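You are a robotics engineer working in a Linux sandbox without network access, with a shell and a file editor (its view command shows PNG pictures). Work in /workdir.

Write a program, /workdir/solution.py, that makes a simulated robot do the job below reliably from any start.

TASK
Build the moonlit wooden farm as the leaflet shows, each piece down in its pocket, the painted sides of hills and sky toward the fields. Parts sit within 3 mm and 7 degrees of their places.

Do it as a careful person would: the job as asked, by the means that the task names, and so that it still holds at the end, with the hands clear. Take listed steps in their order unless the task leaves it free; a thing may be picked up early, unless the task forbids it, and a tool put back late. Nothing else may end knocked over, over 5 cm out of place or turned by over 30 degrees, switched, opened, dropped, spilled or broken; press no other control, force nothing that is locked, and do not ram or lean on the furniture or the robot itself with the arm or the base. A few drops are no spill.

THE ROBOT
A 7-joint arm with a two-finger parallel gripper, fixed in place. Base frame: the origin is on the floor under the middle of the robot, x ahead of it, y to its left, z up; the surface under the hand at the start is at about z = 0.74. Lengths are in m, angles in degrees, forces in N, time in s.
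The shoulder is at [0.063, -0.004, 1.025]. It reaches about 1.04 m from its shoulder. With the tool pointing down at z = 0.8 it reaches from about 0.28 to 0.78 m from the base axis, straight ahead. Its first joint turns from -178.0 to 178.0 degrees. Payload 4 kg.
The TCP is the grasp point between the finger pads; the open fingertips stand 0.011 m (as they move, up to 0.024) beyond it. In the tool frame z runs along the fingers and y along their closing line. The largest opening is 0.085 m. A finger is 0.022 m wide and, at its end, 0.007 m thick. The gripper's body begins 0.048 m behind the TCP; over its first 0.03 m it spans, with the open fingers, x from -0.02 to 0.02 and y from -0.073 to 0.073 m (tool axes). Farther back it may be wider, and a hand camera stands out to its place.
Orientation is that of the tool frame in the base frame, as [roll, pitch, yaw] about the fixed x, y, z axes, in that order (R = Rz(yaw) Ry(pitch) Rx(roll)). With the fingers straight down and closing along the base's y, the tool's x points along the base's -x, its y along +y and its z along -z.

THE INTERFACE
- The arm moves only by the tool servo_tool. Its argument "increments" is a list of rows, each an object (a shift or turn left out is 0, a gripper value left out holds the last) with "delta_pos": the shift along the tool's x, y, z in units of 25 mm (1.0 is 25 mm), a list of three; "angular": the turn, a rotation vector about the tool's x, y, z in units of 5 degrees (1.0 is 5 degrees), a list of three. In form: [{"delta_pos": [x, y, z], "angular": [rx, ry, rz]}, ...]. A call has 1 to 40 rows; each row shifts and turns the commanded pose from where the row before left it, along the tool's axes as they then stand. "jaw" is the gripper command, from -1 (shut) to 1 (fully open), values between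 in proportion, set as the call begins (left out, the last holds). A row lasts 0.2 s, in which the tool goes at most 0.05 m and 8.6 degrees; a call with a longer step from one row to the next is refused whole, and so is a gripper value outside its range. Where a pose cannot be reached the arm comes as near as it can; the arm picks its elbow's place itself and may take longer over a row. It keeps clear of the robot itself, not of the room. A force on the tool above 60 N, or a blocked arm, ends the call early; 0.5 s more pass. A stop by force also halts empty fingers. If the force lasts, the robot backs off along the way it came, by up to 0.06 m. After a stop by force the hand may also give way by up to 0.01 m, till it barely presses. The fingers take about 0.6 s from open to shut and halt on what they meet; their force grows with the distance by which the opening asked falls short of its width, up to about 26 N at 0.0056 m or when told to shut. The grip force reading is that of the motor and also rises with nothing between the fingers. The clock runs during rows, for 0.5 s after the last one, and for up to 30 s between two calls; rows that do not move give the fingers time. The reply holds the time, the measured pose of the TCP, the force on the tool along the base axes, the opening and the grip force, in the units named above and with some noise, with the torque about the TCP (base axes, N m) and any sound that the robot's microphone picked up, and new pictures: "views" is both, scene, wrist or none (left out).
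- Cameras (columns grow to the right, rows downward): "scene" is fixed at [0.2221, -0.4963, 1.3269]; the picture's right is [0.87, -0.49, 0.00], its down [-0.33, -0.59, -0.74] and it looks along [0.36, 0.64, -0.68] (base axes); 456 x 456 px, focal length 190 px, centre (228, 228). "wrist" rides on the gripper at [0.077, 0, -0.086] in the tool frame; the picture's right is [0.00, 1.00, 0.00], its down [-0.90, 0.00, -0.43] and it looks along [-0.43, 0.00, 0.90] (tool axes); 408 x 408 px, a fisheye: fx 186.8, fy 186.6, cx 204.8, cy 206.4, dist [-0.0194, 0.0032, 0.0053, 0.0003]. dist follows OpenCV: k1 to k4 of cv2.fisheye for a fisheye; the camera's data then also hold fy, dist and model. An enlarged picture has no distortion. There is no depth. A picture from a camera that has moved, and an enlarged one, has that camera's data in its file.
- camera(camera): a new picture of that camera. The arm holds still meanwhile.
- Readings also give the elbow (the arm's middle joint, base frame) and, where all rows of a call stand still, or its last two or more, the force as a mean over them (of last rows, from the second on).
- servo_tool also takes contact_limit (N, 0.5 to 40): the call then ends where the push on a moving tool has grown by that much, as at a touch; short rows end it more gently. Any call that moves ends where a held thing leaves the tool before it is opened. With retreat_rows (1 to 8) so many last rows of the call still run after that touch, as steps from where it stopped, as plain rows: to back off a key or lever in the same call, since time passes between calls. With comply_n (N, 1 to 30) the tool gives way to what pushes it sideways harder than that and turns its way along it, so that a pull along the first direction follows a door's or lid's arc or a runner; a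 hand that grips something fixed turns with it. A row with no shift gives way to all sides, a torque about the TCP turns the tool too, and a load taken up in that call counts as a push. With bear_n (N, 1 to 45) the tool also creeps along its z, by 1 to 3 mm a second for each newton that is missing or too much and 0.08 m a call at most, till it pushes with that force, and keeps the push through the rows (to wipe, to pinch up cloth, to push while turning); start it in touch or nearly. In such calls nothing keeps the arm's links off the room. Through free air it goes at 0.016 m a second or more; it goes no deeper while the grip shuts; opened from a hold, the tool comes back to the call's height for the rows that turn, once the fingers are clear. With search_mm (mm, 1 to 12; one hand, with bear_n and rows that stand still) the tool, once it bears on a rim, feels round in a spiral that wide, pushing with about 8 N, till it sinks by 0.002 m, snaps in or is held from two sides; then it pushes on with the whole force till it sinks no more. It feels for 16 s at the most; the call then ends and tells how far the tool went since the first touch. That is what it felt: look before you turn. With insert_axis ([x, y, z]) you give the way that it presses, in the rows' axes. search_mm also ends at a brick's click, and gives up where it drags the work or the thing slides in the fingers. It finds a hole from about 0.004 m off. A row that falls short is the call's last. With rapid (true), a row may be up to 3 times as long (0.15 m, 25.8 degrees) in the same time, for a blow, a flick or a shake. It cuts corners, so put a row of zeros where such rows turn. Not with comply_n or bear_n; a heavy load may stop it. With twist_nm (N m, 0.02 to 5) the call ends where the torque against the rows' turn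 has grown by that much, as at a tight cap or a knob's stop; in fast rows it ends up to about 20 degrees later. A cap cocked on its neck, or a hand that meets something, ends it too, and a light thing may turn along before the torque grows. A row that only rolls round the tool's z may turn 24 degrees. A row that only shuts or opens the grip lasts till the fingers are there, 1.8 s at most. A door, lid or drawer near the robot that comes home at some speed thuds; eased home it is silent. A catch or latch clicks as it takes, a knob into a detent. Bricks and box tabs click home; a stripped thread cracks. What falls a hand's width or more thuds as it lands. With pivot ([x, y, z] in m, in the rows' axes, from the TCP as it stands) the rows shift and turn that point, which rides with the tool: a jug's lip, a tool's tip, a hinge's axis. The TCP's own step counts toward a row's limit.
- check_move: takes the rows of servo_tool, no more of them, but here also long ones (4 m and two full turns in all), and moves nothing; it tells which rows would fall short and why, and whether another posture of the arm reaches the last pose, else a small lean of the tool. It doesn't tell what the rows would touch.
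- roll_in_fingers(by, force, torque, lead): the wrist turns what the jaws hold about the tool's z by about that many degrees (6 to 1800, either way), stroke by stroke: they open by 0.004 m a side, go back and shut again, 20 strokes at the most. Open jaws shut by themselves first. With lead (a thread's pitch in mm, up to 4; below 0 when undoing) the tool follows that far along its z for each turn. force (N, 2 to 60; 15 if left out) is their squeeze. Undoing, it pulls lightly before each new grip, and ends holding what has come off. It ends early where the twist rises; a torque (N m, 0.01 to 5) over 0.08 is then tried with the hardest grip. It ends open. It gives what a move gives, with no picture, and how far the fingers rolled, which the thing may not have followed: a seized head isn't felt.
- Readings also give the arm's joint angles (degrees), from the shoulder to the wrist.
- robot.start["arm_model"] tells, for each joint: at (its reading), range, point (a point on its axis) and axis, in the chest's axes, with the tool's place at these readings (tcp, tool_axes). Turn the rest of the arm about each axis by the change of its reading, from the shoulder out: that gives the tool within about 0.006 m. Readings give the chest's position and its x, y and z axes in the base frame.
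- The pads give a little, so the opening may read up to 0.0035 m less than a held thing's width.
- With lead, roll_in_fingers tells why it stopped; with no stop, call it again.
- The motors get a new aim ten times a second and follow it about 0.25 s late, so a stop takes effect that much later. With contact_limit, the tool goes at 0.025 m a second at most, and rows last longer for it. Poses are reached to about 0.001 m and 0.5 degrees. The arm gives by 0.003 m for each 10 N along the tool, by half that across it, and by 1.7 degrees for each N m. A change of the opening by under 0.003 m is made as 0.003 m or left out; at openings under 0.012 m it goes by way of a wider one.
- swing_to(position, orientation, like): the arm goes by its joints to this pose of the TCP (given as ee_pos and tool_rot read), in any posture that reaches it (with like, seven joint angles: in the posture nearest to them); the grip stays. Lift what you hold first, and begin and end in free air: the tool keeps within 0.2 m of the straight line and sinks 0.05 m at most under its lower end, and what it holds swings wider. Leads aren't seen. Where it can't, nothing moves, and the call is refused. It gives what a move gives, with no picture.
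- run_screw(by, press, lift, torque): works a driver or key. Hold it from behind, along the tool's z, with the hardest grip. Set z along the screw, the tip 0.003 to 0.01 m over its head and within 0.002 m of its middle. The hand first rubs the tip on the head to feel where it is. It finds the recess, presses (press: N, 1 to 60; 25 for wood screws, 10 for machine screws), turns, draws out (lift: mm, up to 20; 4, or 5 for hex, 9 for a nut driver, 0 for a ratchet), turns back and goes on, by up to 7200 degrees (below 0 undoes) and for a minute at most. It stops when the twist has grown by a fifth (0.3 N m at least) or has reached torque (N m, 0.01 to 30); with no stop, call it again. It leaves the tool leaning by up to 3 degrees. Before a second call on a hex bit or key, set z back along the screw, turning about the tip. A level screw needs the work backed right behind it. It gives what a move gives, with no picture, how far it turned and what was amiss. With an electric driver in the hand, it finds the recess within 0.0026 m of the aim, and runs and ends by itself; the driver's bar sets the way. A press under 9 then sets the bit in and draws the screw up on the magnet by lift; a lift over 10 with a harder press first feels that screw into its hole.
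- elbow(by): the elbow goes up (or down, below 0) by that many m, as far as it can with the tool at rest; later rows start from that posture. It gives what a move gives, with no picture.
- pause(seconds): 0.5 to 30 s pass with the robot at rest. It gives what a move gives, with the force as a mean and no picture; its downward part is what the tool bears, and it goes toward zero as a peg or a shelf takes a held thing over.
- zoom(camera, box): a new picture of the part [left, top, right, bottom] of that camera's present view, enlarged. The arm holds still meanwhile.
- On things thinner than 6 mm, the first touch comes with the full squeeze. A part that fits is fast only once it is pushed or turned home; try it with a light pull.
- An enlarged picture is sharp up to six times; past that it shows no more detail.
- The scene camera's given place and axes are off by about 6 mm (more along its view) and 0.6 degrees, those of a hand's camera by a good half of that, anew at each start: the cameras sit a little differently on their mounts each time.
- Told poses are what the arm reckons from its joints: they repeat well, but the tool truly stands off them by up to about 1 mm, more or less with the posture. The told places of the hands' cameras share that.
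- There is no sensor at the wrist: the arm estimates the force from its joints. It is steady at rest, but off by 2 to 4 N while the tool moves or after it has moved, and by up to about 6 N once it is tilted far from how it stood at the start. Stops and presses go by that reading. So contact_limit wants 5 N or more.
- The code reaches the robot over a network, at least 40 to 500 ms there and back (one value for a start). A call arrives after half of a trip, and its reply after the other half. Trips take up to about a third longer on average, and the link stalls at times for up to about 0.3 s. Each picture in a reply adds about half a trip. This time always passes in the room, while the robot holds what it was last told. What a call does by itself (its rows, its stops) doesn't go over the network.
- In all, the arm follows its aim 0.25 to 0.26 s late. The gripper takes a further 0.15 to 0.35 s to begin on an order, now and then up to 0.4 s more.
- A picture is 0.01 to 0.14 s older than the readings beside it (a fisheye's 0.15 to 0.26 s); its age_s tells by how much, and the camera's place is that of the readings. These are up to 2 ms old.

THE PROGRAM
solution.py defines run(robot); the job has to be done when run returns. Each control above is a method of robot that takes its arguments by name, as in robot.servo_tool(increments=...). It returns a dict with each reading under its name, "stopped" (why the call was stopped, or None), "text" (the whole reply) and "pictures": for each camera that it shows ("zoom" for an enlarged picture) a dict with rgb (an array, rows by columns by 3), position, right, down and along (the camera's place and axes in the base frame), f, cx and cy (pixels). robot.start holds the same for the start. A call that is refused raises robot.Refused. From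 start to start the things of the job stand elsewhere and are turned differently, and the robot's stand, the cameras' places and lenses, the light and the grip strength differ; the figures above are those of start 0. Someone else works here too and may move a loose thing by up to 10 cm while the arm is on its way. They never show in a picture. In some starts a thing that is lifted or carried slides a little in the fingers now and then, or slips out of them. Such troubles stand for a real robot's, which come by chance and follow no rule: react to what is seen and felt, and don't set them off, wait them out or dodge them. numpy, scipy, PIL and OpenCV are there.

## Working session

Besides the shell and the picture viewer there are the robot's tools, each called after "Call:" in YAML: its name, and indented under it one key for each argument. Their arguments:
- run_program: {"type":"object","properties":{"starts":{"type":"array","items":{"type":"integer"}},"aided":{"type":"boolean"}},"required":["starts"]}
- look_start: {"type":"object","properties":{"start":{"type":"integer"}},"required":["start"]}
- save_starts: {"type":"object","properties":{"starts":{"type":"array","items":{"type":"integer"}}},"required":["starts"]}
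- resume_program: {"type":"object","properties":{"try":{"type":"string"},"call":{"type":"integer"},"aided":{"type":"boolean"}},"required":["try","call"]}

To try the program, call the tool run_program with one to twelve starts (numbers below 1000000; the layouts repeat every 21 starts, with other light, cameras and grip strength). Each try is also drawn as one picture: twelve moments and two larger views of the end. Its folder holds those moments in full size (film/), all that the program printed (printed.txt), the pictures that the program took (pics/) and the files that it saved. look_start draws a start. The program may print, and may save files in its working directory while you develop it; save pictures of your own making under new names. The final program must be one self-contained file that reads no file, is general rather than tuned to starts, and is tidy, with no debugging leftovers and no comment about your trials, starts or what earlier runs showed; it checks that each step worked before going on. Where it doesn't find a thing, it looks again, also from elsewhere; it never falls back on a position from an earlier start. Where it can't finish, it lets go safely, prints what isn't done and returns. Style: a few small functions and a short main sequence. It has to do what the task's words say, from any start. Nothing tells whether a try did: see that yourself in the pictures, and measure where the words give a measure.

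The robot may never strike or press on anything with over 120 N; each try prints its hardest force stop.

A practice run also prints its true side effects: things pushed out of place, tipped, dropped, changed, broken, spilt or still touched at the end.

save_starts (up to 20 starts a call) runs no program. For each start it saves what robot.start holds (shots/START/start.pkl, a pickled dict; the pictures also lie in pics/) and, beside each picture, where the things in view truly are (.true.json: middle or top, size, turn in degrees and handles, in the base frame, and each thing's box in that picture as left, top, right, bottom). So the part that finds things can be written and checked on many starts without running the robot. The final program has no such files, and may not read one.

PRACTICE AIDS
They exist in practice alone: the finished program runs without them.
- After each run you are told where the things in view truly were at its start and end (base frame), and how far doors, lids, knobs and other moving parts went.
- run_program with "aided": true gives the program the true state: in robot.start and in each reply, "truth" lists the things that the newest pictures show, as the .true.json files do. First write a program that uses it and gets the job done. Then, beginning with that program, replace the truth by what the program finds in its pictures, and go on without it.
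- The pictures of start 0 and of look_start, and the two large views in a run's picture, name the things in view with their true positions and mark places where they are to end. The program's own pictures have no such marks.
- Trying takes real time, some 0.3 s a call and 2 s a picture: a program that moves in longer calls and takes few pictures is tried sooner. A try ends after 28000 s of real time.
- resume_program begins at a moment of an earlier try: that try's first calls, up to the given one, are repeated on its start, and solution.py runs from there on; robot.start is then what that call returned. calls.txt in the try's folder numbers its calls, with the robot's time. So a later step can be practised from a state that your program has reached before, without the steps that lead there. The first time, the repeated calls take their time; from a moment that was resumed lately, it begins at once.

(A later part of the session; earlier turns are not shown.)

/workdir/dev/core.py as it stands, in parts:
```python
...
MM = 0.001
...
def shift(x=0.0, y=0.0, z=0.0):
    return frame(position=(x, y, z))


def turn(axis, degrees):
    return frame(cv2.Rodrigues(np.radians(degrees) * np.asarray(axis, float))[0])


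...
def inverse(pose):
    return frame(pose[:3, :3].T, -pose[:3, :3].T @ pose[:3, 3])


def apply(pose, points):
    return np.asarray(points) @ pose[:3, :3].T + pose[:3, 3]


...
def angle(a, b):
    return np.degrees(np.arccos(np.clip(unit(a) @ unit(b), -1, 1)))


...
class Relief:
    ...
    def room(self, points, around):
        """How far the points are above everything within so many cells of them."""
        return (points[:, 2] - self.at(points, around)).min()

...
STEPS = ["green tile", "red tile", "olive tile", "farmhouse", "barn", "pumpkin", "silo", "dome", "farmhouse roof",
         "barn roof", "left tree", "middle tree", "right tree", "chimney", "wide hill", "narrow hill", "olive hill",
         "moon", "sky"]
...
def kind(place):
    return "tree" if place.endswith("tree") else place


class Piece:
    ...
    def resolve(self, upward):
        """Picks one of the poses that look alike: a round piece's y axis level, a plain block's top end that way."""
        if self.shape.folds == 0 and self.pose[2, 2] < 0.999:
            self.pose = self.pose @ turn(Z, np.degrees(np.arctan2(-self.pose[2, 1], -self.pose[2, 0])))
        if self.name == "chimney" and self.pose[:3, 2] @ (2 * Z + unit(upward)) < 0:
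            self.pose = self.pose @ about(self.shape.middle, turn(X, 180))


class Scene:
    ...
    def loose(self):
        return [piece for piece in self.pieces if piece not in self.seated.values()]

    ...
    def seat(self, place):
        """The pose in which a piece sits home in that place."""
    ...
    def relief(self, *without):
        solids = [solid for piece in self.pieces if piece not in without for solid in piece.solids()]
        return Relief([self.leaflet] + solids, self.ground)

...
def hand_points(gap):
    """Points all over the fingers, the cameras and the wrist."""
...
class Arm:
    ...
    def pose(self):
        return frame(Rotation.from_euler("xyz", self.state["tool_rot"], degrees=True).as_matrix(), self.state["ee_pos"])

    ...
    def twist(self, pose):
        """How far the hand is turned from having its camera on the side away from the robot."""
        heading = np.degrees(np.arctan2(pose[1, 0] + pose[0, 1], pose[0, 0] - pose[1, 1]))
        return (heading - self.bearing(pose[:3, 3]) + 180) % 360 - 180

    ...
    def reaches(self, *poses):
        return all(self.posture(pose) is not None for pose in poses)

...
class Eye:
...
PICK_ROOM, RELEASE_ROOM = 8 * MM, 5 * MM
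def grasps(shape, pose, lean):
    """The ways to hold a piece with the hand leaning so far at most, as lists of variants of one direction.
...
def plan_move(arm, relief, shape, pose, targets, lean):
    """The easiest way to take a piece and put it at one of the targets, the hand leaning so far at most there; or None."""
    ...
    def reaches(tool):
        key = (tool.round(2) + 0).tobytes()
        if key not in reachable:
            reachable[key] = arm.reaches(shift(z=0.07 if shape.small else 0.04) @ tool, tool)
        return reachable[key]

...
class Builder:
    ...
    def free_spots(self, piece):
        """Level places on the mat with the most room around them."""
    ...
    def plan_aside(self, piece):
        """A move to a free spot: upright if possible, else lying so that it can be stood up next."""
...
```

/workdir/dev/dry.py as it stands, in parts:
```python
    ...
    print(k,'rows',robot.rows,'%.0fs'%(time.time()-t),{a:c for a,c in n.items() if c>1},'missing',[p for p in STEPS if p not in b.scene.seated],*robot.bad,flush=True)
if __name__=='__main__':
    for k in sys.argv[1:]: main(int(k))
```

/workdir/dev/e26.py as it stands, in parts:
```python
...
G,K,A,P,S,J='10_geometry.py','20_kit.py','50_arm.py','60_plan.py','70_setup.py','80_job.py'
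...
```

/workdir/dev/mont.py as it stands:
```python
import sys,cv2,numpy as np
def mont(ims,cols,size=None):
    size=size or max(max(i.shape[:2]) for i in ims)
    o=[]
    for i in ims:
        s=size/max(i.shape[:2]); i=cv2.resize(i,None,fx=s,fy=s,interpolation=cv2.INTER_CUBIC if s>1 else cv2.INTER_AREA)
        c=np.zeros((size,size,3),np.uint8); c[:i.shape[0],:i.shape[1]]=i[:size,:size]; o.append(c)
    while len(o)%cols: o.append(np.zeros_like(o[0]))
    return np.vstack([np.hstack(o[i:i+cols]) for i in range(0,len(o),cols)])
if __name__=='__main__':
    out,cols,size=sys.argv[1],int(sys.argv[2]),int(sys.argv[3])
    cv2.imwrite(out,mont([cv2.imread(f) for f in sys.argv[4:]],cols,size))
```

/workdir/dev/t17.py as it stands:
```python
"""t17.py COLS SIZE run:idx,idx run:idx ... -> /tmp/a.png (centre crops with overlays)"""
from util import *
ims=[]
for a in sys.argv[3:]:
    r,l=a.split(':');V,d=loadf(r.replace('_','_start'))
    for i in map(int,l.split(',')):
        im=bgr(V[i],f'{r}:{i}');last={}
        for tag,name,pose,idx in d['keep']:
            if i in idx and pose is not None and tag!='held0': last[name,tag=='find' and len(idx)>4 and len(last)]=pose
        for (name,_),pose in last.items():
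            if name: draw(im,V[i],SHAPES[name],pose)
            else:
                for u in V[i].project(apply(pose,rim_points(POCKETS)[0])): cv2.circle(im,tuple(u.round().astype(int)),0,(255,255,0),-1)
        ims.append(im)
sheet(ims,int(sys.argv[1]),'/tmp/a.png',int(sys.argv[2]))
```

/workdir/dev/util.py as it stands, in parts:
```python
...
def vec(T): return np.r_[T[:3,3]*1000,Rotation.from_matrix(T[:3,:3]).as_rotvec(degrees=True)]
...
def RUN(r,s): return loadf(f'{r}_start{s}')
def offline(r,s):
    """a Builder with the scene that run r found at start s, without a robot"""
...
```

```bash
cd /workdir; sed -n '/STEP chimney/,$p' runs/021_start21/out.txt | grep -v "stars\|STEP" | cut -c1-140 | head -26; echo; sed -n '/STEP dome/,$p' runs/021_start48/out.txt | grep -v "stars\|STEP\|STOP\|SHORT" | cut -c1-140 | head -9; echo; sed -n '/STEP right tree/,$p' runs/021_start59/out.txt | cut -c1-140 | head -8; echo;  sed -n '/STEP dome/,$p' runs/021_start26/out.txt | cut -c1-140 | head -16; echo; sed -n '/STEP narrow/,$p' runs/021_start33/out.txt | grep -v board | cut -c1-140 | head -20; cd dev; python3 t17.py 4 400 $(python3 - <<'E'
import re
def v(f,pat,n):
    return [int(l[7:10]) for l in open(f'/workdir/runs/021_start{f}/out.txt').read().split(pat,1)[1].split('\n') if 'inspect' in l][n]
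a=v(48,'STEP dome',1);b=v(21,'STEP chimney',0);c=v(21,'STEP chimney',1);d=v(21,'STEP chimney',2)
print(f'021_48:{a-2},{a-1},{a} 021_21:{b},{c},{c+1},{c+2},{d}')
E
)
```

```text
  790 v149   inspect 0.60 0.81 [  37.9 -418.4  -22.1] tilt 90 moved 1.05
  790 v149   plan ASIDE 42.96 [-22.   0.  22.] pitch 90.00 tilt 90.00
  808 v150   grip 0.88 0.09 gap 12.10 12.00 [-0.  -0.2 -0.1 -0.1 -0.   0.2]
  815 v151   inhand 0.80 0.74 0.67  foot [-0.4 -0.  -0.3] rot [ 0.  -0.1 -0. ] gap 12.10
  821 v151   down n 1 [ 0.1 -0.1 -2.8] [ 0.5 -0.2  1.6] [0.9, 3.2, 2.2] j3 -13.00 
  833 v154   inspect 0.94 0.91 [ -62.8 -275.4  -13.5] tilt 90 moved 0.93
  833 v154   plan ASIDE 28.67 [-22.   0.  22.] pitch 90.00 tilt 90.00
  842 v155   grip 0.87 0.12 gap 12.10 12.00 [-0.2  0.3  0.2  0.2  0.1  0. ]
  845 v156   inhand 0.82 0.77 0.68  foot [-0.1 -0.  -0.1] rot [ 0. -0. -0.] gap 12.10
  850 v156   down n 1 [ 0.1 -0.1 -3.7] [-0.2 -0.8  1.8] [0.3, 3.0, 5.1] j3 -12.50 
  862 v159   inspect 0.96 0.92 [ -63.  -275.   -13.7] tilt 90 moved 0.50
  862 v159   plan ASIDE 28.62 [-22.   0.  22.] pitch 90.00 tilt 90.00
  871 v160   grip 0.86 0.11 gap 12.10 12.00 [ 0.1 -0.1 -0.8  0.1 -0.1 -0. ]
  874 v161   inhand 0.82 0.78 0.63  foot [-0.2 -0.2 -0.2] rot [ 0.  -0.1  0. ] gap 12.10
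  885 v161   down n 7 [ 0.1  0.  -3.6] [ 0.3 -0.1  0.9] [1.8, 2.4, 0.2] j3 -12.40 
  897 v164   inspect 0.96 0.92 [ -62.  -276.1  -13.3] tilt 90 moved 1.40
  897 v164   plan ASIDE 28.74 [-22.   0.  22.] pitch 90.00 tilt 90.00
  906 v165   grip 0.91 0.12 gap 12.10 12.00 [ 0.1 -0.3 -0.8  0.1 -0.1  0.1]
  909 v166   inhand 0.81 0.77 0.66  foot [ 0.  -0.1  0. ] rot [ 0. -0.  0.] gap 12.10
  918 v166   down n 4 [ 0.   0.1 -5. ] [-0.3 -0.1  0.5] [2.0, 1.9, 2.7] j3 -13.40 
  930 v169   inspect 0.95 0.90 [ -63.2 -275.8  -13.6] tilt 90 moved 1.66
  930 v169   plan ASIDE 28.72 [-22.   0.  22.] pitch 90.00 tilt 90.00
  940 v170   grip 0.84 0.09 gap 12.10 12.00 [-0.2  0.4 -1.4  0.1 -0.1  0.2]
  944 v171   inhand 0.80 0.75 0.66  foot [0. 0. 0.] rot [-0. -0.  0.] gap 12.10
  948 v171   down n 0 [-0.1 -0.1 -2.9] [0.3 0.2 2.7] [1.3, 1.9, 2.8] j3 -13.40 
  960 v174   inspect 0.95 0.91 [ -62.5 -276.   -13.8] tilt 90 moved 0.44

  426 v83    inspect 0.79 0.79 [-179.8 -127.4  -20.1] tilt 0 moved 0.48
  426 v83    plan 25.84 [-0.   0.  26.4] pitch 0.00 twist 44 47
  437 v84    grip 0.80 0.05 gap 25.20 26.00 [ 0.5  0.3 -0.9  0.   0.  -0.1]
  441 v84    FAILED stopped in row 5: the held thing left the tool; the commanded pose is now the measured one
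  484 v95    inspect 0.88 0.77 [-120.4  -41.8   -7.3] tilt 76 moved 0.24
  484 v95    FAILED the dome can't be reached
  514 v98    inspect 0.88 0.79 [-120.6  -41.6   -7.1] tilt 76 moved 0.34
  514 v98    FAILED the dome can't be reached
  544 v101   inspect 0.86 0.77 [-120.6  -41.6   -7.1] tilt 76 moved 0.07

  599 v119 STEP right tree
  617 v122   inspect 0.76 0.77 [153.5 216.5 -27.5] tilt 0 moved 0.26
  617 v122   plan 78.38 [ 1.9 -7.1 47.1] pitch 20.00 twist -52 23
  622 v122   STOP None [0.7, 1.4, 0.4] []
  622 v122   SHORT 73.79 1.55 [-26.2, 73.3, -5.3, 3.0, -9.4, 116.6, -52.3]
  630 v123   grip 0.73 0.24 gap 25.60 26.00 [-0.4 -0.4 -0.8  0.1  0.1  0.2]
  632 v123   DETOUR -0.07
  637 v124   inhand 0.85 0.82 0.74  foot [ 0.2 -0.2  0.4] rot [-0.3 -0.2  0. ] gap 25.60

  496 v91  STEP dome
  505 v94    inspect 0.70 0.70 [  68.7 -408.8  -19.4] tilt 0 moved 0.94
  505 v94    plan 26.17 [ 0.   0.  26.4] pitch 0.00 twist 52 47
  524 v95    grip 0.75 0.06 gap 25.60 26.00 [-0.   0.3 -0.1 -0.1 -0.1  0.1]
  530 v96    inhand 0.04 0.16 0.07  foot [ 0.1 -0.2  0.1] rot [-0. -0. -0.] gap 23.60
  530 v97    board 0.98 [-0.02, -0.3, 0.15, -0.03]
  530 v98    base 0.90 [-0.2 -0.2  0.   0.   0.   0. ]
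  538 v98    down n 3 [-0.1  0.1 -8.6] [ 0.5  0.4 -2.6] [0.7, 1.0, 2.3] j3 0.90 
  544 v100   seat 0.00 0.03 [ 9.4 -6.3 -8.1] [ 1.8  7.5 -0.1]
  551 v103   seat 0.00 0.12 [  1.5   0.6 -41.9] [-4.7  7.1  0.2]
  551 v103   FAILED the dome does not sit home
  551 v103 STEP dome
  554 v104   inspect 0.00 0.89 [17.1 78.9  0.9] tilt 0 moved 40.65
  554 v104   plan 67.42 [ 6.6 -3.8 25.8] pitch 5.00 twist -7 31
  571 v105   grip 0.89 0.69 gap 26.00 26.00 [ 0.4 -0.   0.1 -0.1  0.1 -0.2]
  577 v106   inhand 0.82 0.77 0.67  foot [-0.2  0.2 -0.2] rot [ 0. -0. -0.] gap 26.00

  939 v176 STEP narrow hill
  944 v178   inspect 0.65 0.58 [  6.6 209.8 -15.3] tilt 0 moved 0.51
  944 v178   plan 33.31 [-0. -8. 77.] pitch 0.00 twist 67 99
  953 v179   grip 0.84 0.65 gap 9.20 9.00 [ 0.2 -0.4 -0.8 -0.  -0.1  0.2]
  960 v180   inhand 0.66 0.75 0.74 SLID foot [-0.1 -0.3  8.2] rot [ 0.1 -0.1 -0.1] gap 8.80
  968 v181   down n 2 [  0.2  -0.2 -11. ] [ 1.5  0.7 -5.2] [1.9, 0.8, 0.7] j3 -0.70 MISS
  970 v182   inhand 0.70 0.68 0.67  foot [-0.5 -0.5 -0.3] rot [ 0.2 -0.2 -0.1] gap 8.80
  980 v183   down n 5 [  0.3   0.4 -10.6] [ 1.1  1.  -5.6] [1.8, -0.4, 0.0] j3 -1.10 MISS
  982 v184   inhand 0.69 0.64 0.64  foot [-0.4 -0.5 -0.2] rot [ 0.3 -0.1 -0.2] gap 8.80
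  992 v185   down n 5 [  0.1   0.3 -10.7] [ 0.5  0.9 -5.3] [1.0, 1.3, -0.3] j3 -1.50 MISS
  994 v186   inhand 0.74 0.69 0.73  foot [-0.2 -0.1 -0.1] rot [ 0.2 -0.1 -0.1] gap 9.20
 1002 v187   down n 2 [ -0.1   0.4 -11.3] [-0.6  0.6 -5.6] [1.2, 1.2, 0.7] j3 -1.60 MISS
 1005 v188   inhand 0.77 0.73 0.76  foot [-0.2  0.  -0.1] rot [-0.1 -0.1  0.1] gap 8.80
 1013 v189   down n 2 [ -0.1   0.4 -11.1] [ 0.9  0.8 -5.7] [0.9, 0.0, 0.1] j3 -2.40 MISS
 1015 v190   inhand 0.77 0.72 0.77 FREE foot [-5.5  0.5  2.6] rot [-0.3 -5.1  0.2] gap 8.80
 1025 v191   down n 3 [  0.8   0.1 -10.9] [-0.4 -0.3  0.9] [0.2, 0.0, 1.0] j3 -5.10 
 1034 v193   seat 0.89 0.89 [-0.3  0.7  0.7] [-0.4  1.  -0.2]
 1034 v193 STEP olive hill
 1046 v197   inspect 0.85 0.79 [ 61.5 279.7 -16. ] tilt 0 moved 0.67
 1046 v197   plan 71.75 [ -0.   39.9 106.9] pitch 5.00 twist 59 85
```

View /tmp/a.png

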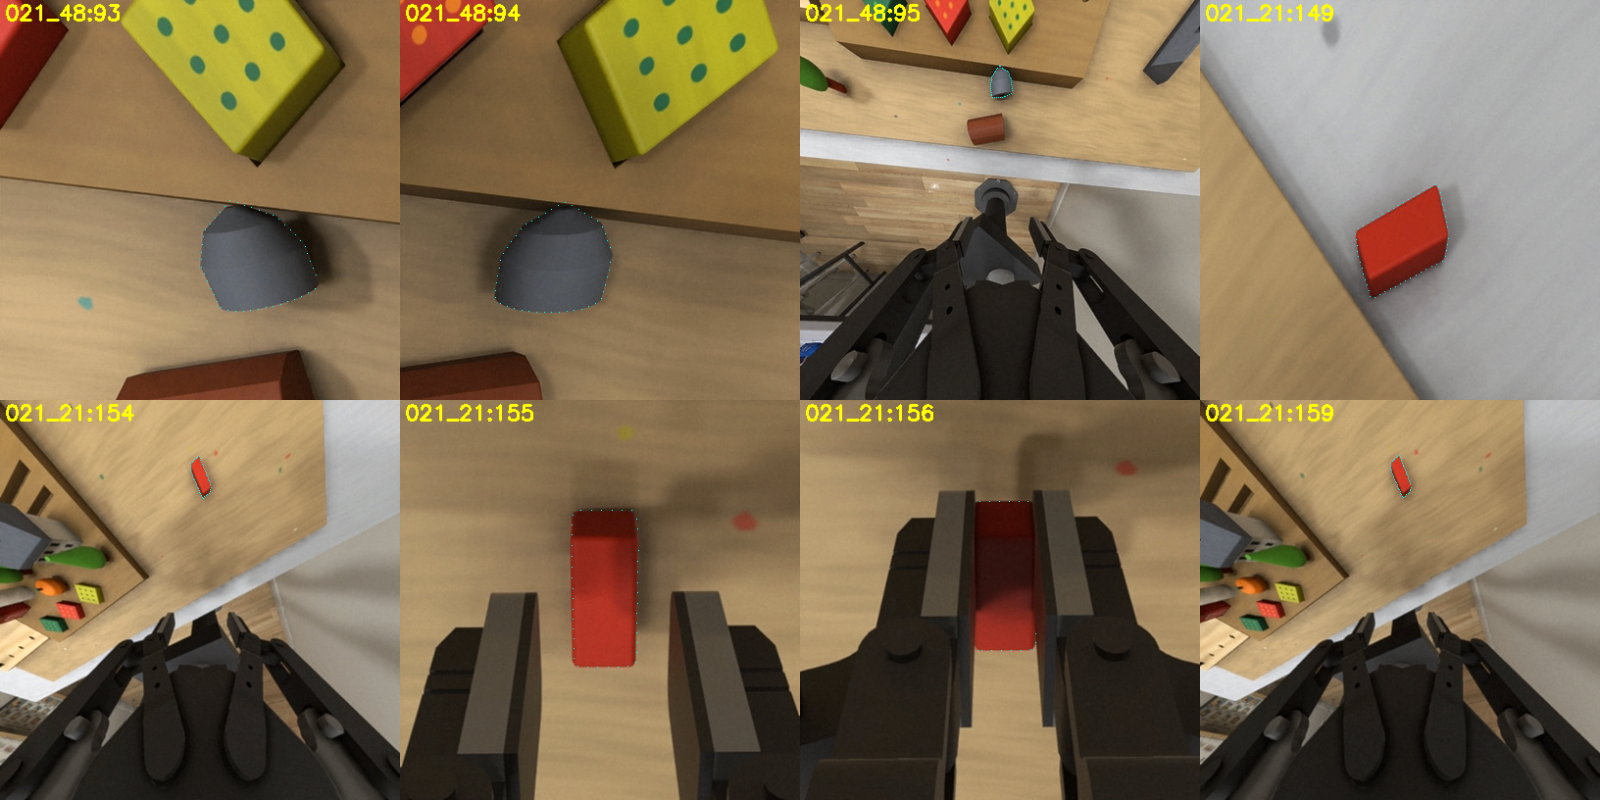

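```bash
cd /workdir/dev; cat > t34.py <<'E'
from util import *
def state(s,upto,name,n):
    b=offline('021',s);sc=b.scene;V,d=RUN('021',s)
    for place in STEPS[:STEPS.index(upto)]:
        p=[p for p in sc.loose() if p.name==kind(place)][0];p.pose=sc.seat(place);sc.seated[place]=p
    p=[p for p in sc.loose() if p.name==name][0]
    K=[k for k in d['keep'] if k[1]==name and k[0]=='find' and len(k[3])<5];p.pose=K[n][2];p.resolve(p.pose[:3,2])
    return b,p
if __name__=='__main__':
  for a in((48,'dome','dome',1),(21,'chimney','chimney',2)):
    b,p=state(*a);sh=p.shape;R=b.scene.relief(p);print(p.name,p.tilt,vec(inverse(b.scene.board)@p.pose),[vec(inverse(b.scene.board)@s)[:2] for s in b.free_spots(p)])
    for vs in grasps(sh,p.pose,65):
        o=[round(R.room(apply(p.pose@g,hand_points(w+PICK_ROOM)),1)*1000) for c,g,w in vs];t=p.pose@vs[0][1]
        if p.name=='dome': print(round(angle(-Z,t[:3,2])),round(b.arm.twist(t)),max(o),b.arm.reaches(t),end=' | ')
    t=time.time();P=b.plan_aside(p);print('\n',P and (P.cost,angle(Z,P.target[:3,2])),time.time()-t)
E
OMP_NUM_THREADS=1 python3 t34.py
```

```text
dome 75.97026856034776 [-120.43  -41.96   -7.27   -8.69   75.62   11.12] [array([  52.54, -305.35]), array([  61.03, -224.75])]
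56 7 -26 False | 46 7 -7 False | 36 7 -8 True | 26 7 -7 True | 16 7 -6 True | 6 7 -5 True | 4 7 -4 True | 14 7 -3 True | 24 7 -2 True | 34 7 -1 True | 44 7 1 False | 54 7 1 False | 64 7 2 False | 64 -173 -17 False | 54 -173 1 False | 44 -173 1 False | 34 -173 -1 True | 24 -173 -2 True | 14 -173 -3 True | 4 -173 -4 False | 6 -173 -5 False | 16 -173 -6 False | 26 -173 -7 False | 36 -173 -8 False | 46 -173 -7 False | 56 -173 -8 False | 
 None 19.977313995361328
chimney 89.99991220840404 [ -34.75 -275.49  -14.23 -127.12    0.35  127.12] [array([ -46.93, -274.3 ]), array([  26.57, -290.8 ])]

 (np.float64(73.37150675113446), np.float64(90.0)) 0.22407293319702148
```

```bash
cd /workdir/dev; cat > t35.py <<'E'
from t34 import *
b,p=state(21,'chimney','chimney',2);shape=p.shape;relief=b.scene.relief(p);spots=list(b.free_spots(p));B=b.scene.board
print(apply(inverse(B),b.arm.hinges[0]))
def targets(rest):
    rest = rest @ shift(*-shape.middle)
    rest = shift(z=-apply(rest, shape.points)[:, 2].min()) @ rest
    return [spot @ turn(Z, yaw) @ rest for spot in spots for yaw in range(0, 360, 30)]
def move(pose, targets):
    return plan_move(b.arm, relief, shape, pose, [target @ twin for target in targets for twin in shape.twins], 55)
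def show(T):
    t=time.time();P=move(T,targets(np.eye(4)));print(vec(inverse(B)@T)[:3],round(np.degrees(np.arctan2(T[1,2],T[0,2]))),P and (round(P.cost),round(angle(-Z,(T@P.grasp)[:3,2])),round(angle(-Z,(P.target@P.grasp)[:3,2])),vec(P.grasp)[:3]),'%.1fs'%(time.time()-t))
show(p.pose)
for T in targets(shape.rests[1])[:12]: show(T)
for dz in(-1,-.5,.5,1): show(shift(z=dz*MM)@p.pose)
E
OMP_NUM_THREADS=1 python3 t35.py
```

```text
[-0.42 -0.05  0.13]
[ -34.75 -275.49  -14.23] 180 None 0.1s
[ -60.93 -274.3   -11.88] 0 (183, 40, 50, array([-22.62,   0.  ,  33.15])) 0.1s
[ -59.05 -281.3   -11.88] 30 (179, 40, 50, array([-22.62,   0.  ,  33.15])) 0.1s
[ -53.93 -286.42  -11.88] 60 (175, 60, 30, array([-17.44,  -0.  ,  40.21])) 0.1s
[ -46.93 -288.3   -11.88] 90 (183, 40, 50, array([-22.62,   0.  ,  33.15])) 0.1s
[ -39.93 -286.42  -11.88] 120 None 0.1s
[ -34.8  -281.3   -11.88] 150 None 0.1s
[ -32.93 -274.3   -11.88] 180 (215, 40, 50, array([-22.62,   0.  ,  33.15])) 0.1s
[ -34.8  -267.3   -11.88] -150 (169, 50, 40, array([-20.34,   0.  ,  36.9 ])) 0.1s
[ -39.93 -262.17  -11.88] -120 (168, 60, 30, array([-17.44,  -0.  ,  40.21])) 0.1s
[ -46.93 -260.3   -11.88] -90 (174, 50, 40, array([-20.34,   0.  ,  36.9 ])) 0.1s
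[ -53.93 -262.17  -11.88] -60 (186, 40, 50, array([-22.62,   0.  ,  33.15])) 0.1s
[ -59.05 -267.3   -11.88] -30 (187, 40, 50, array([-22.62,   0.  ,  33.15])) 0.1s
[ -34.75 -275.49  -15.23] 180 None 0.1s
[ -34.75 -275.49  -14.73] 180 None 0.1s
[ -34.75 -275.49  -13.73] 180 None 0.1s
[ -34.75 -275.49  -13.23] 180 (215, 40, 50, array([-22.62,   0.  ,  33.15])) 0.1s
```

```bash
cd /workdir; ls; wc -l src/*.py
```

```text
dev
pics
runs
shots
solution.py
src
src_019
start0
tab.py
  112 src/10_geometry.py
  118 src/20_kit.py
   73 src/30_view.py
  118 src/40_board.py
  163 src/45_pieces.py
  120 src/47_scene.py
  215 src/50_arm.py
   61 src/60_plan.py
   64 src/70_setup.py
  440 src/80_job.py
 1484 total
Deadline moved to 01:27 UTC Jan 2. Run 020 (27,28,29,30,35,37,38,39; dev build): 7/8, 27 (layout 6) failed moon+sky
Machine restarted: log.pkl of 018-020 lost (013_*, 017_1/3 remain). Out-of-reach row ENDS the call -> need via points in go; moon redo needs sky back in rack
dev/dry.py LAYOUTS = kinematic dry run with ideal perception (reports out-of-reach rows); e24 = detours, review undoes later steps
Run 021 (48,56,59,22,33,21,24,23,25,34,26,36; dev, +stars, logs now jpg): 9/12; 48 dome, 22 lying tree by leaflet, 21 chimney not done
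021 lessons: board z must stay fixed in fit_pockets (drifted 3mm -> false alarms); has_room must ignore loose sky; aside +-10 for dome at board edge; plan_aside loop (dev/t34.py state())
```

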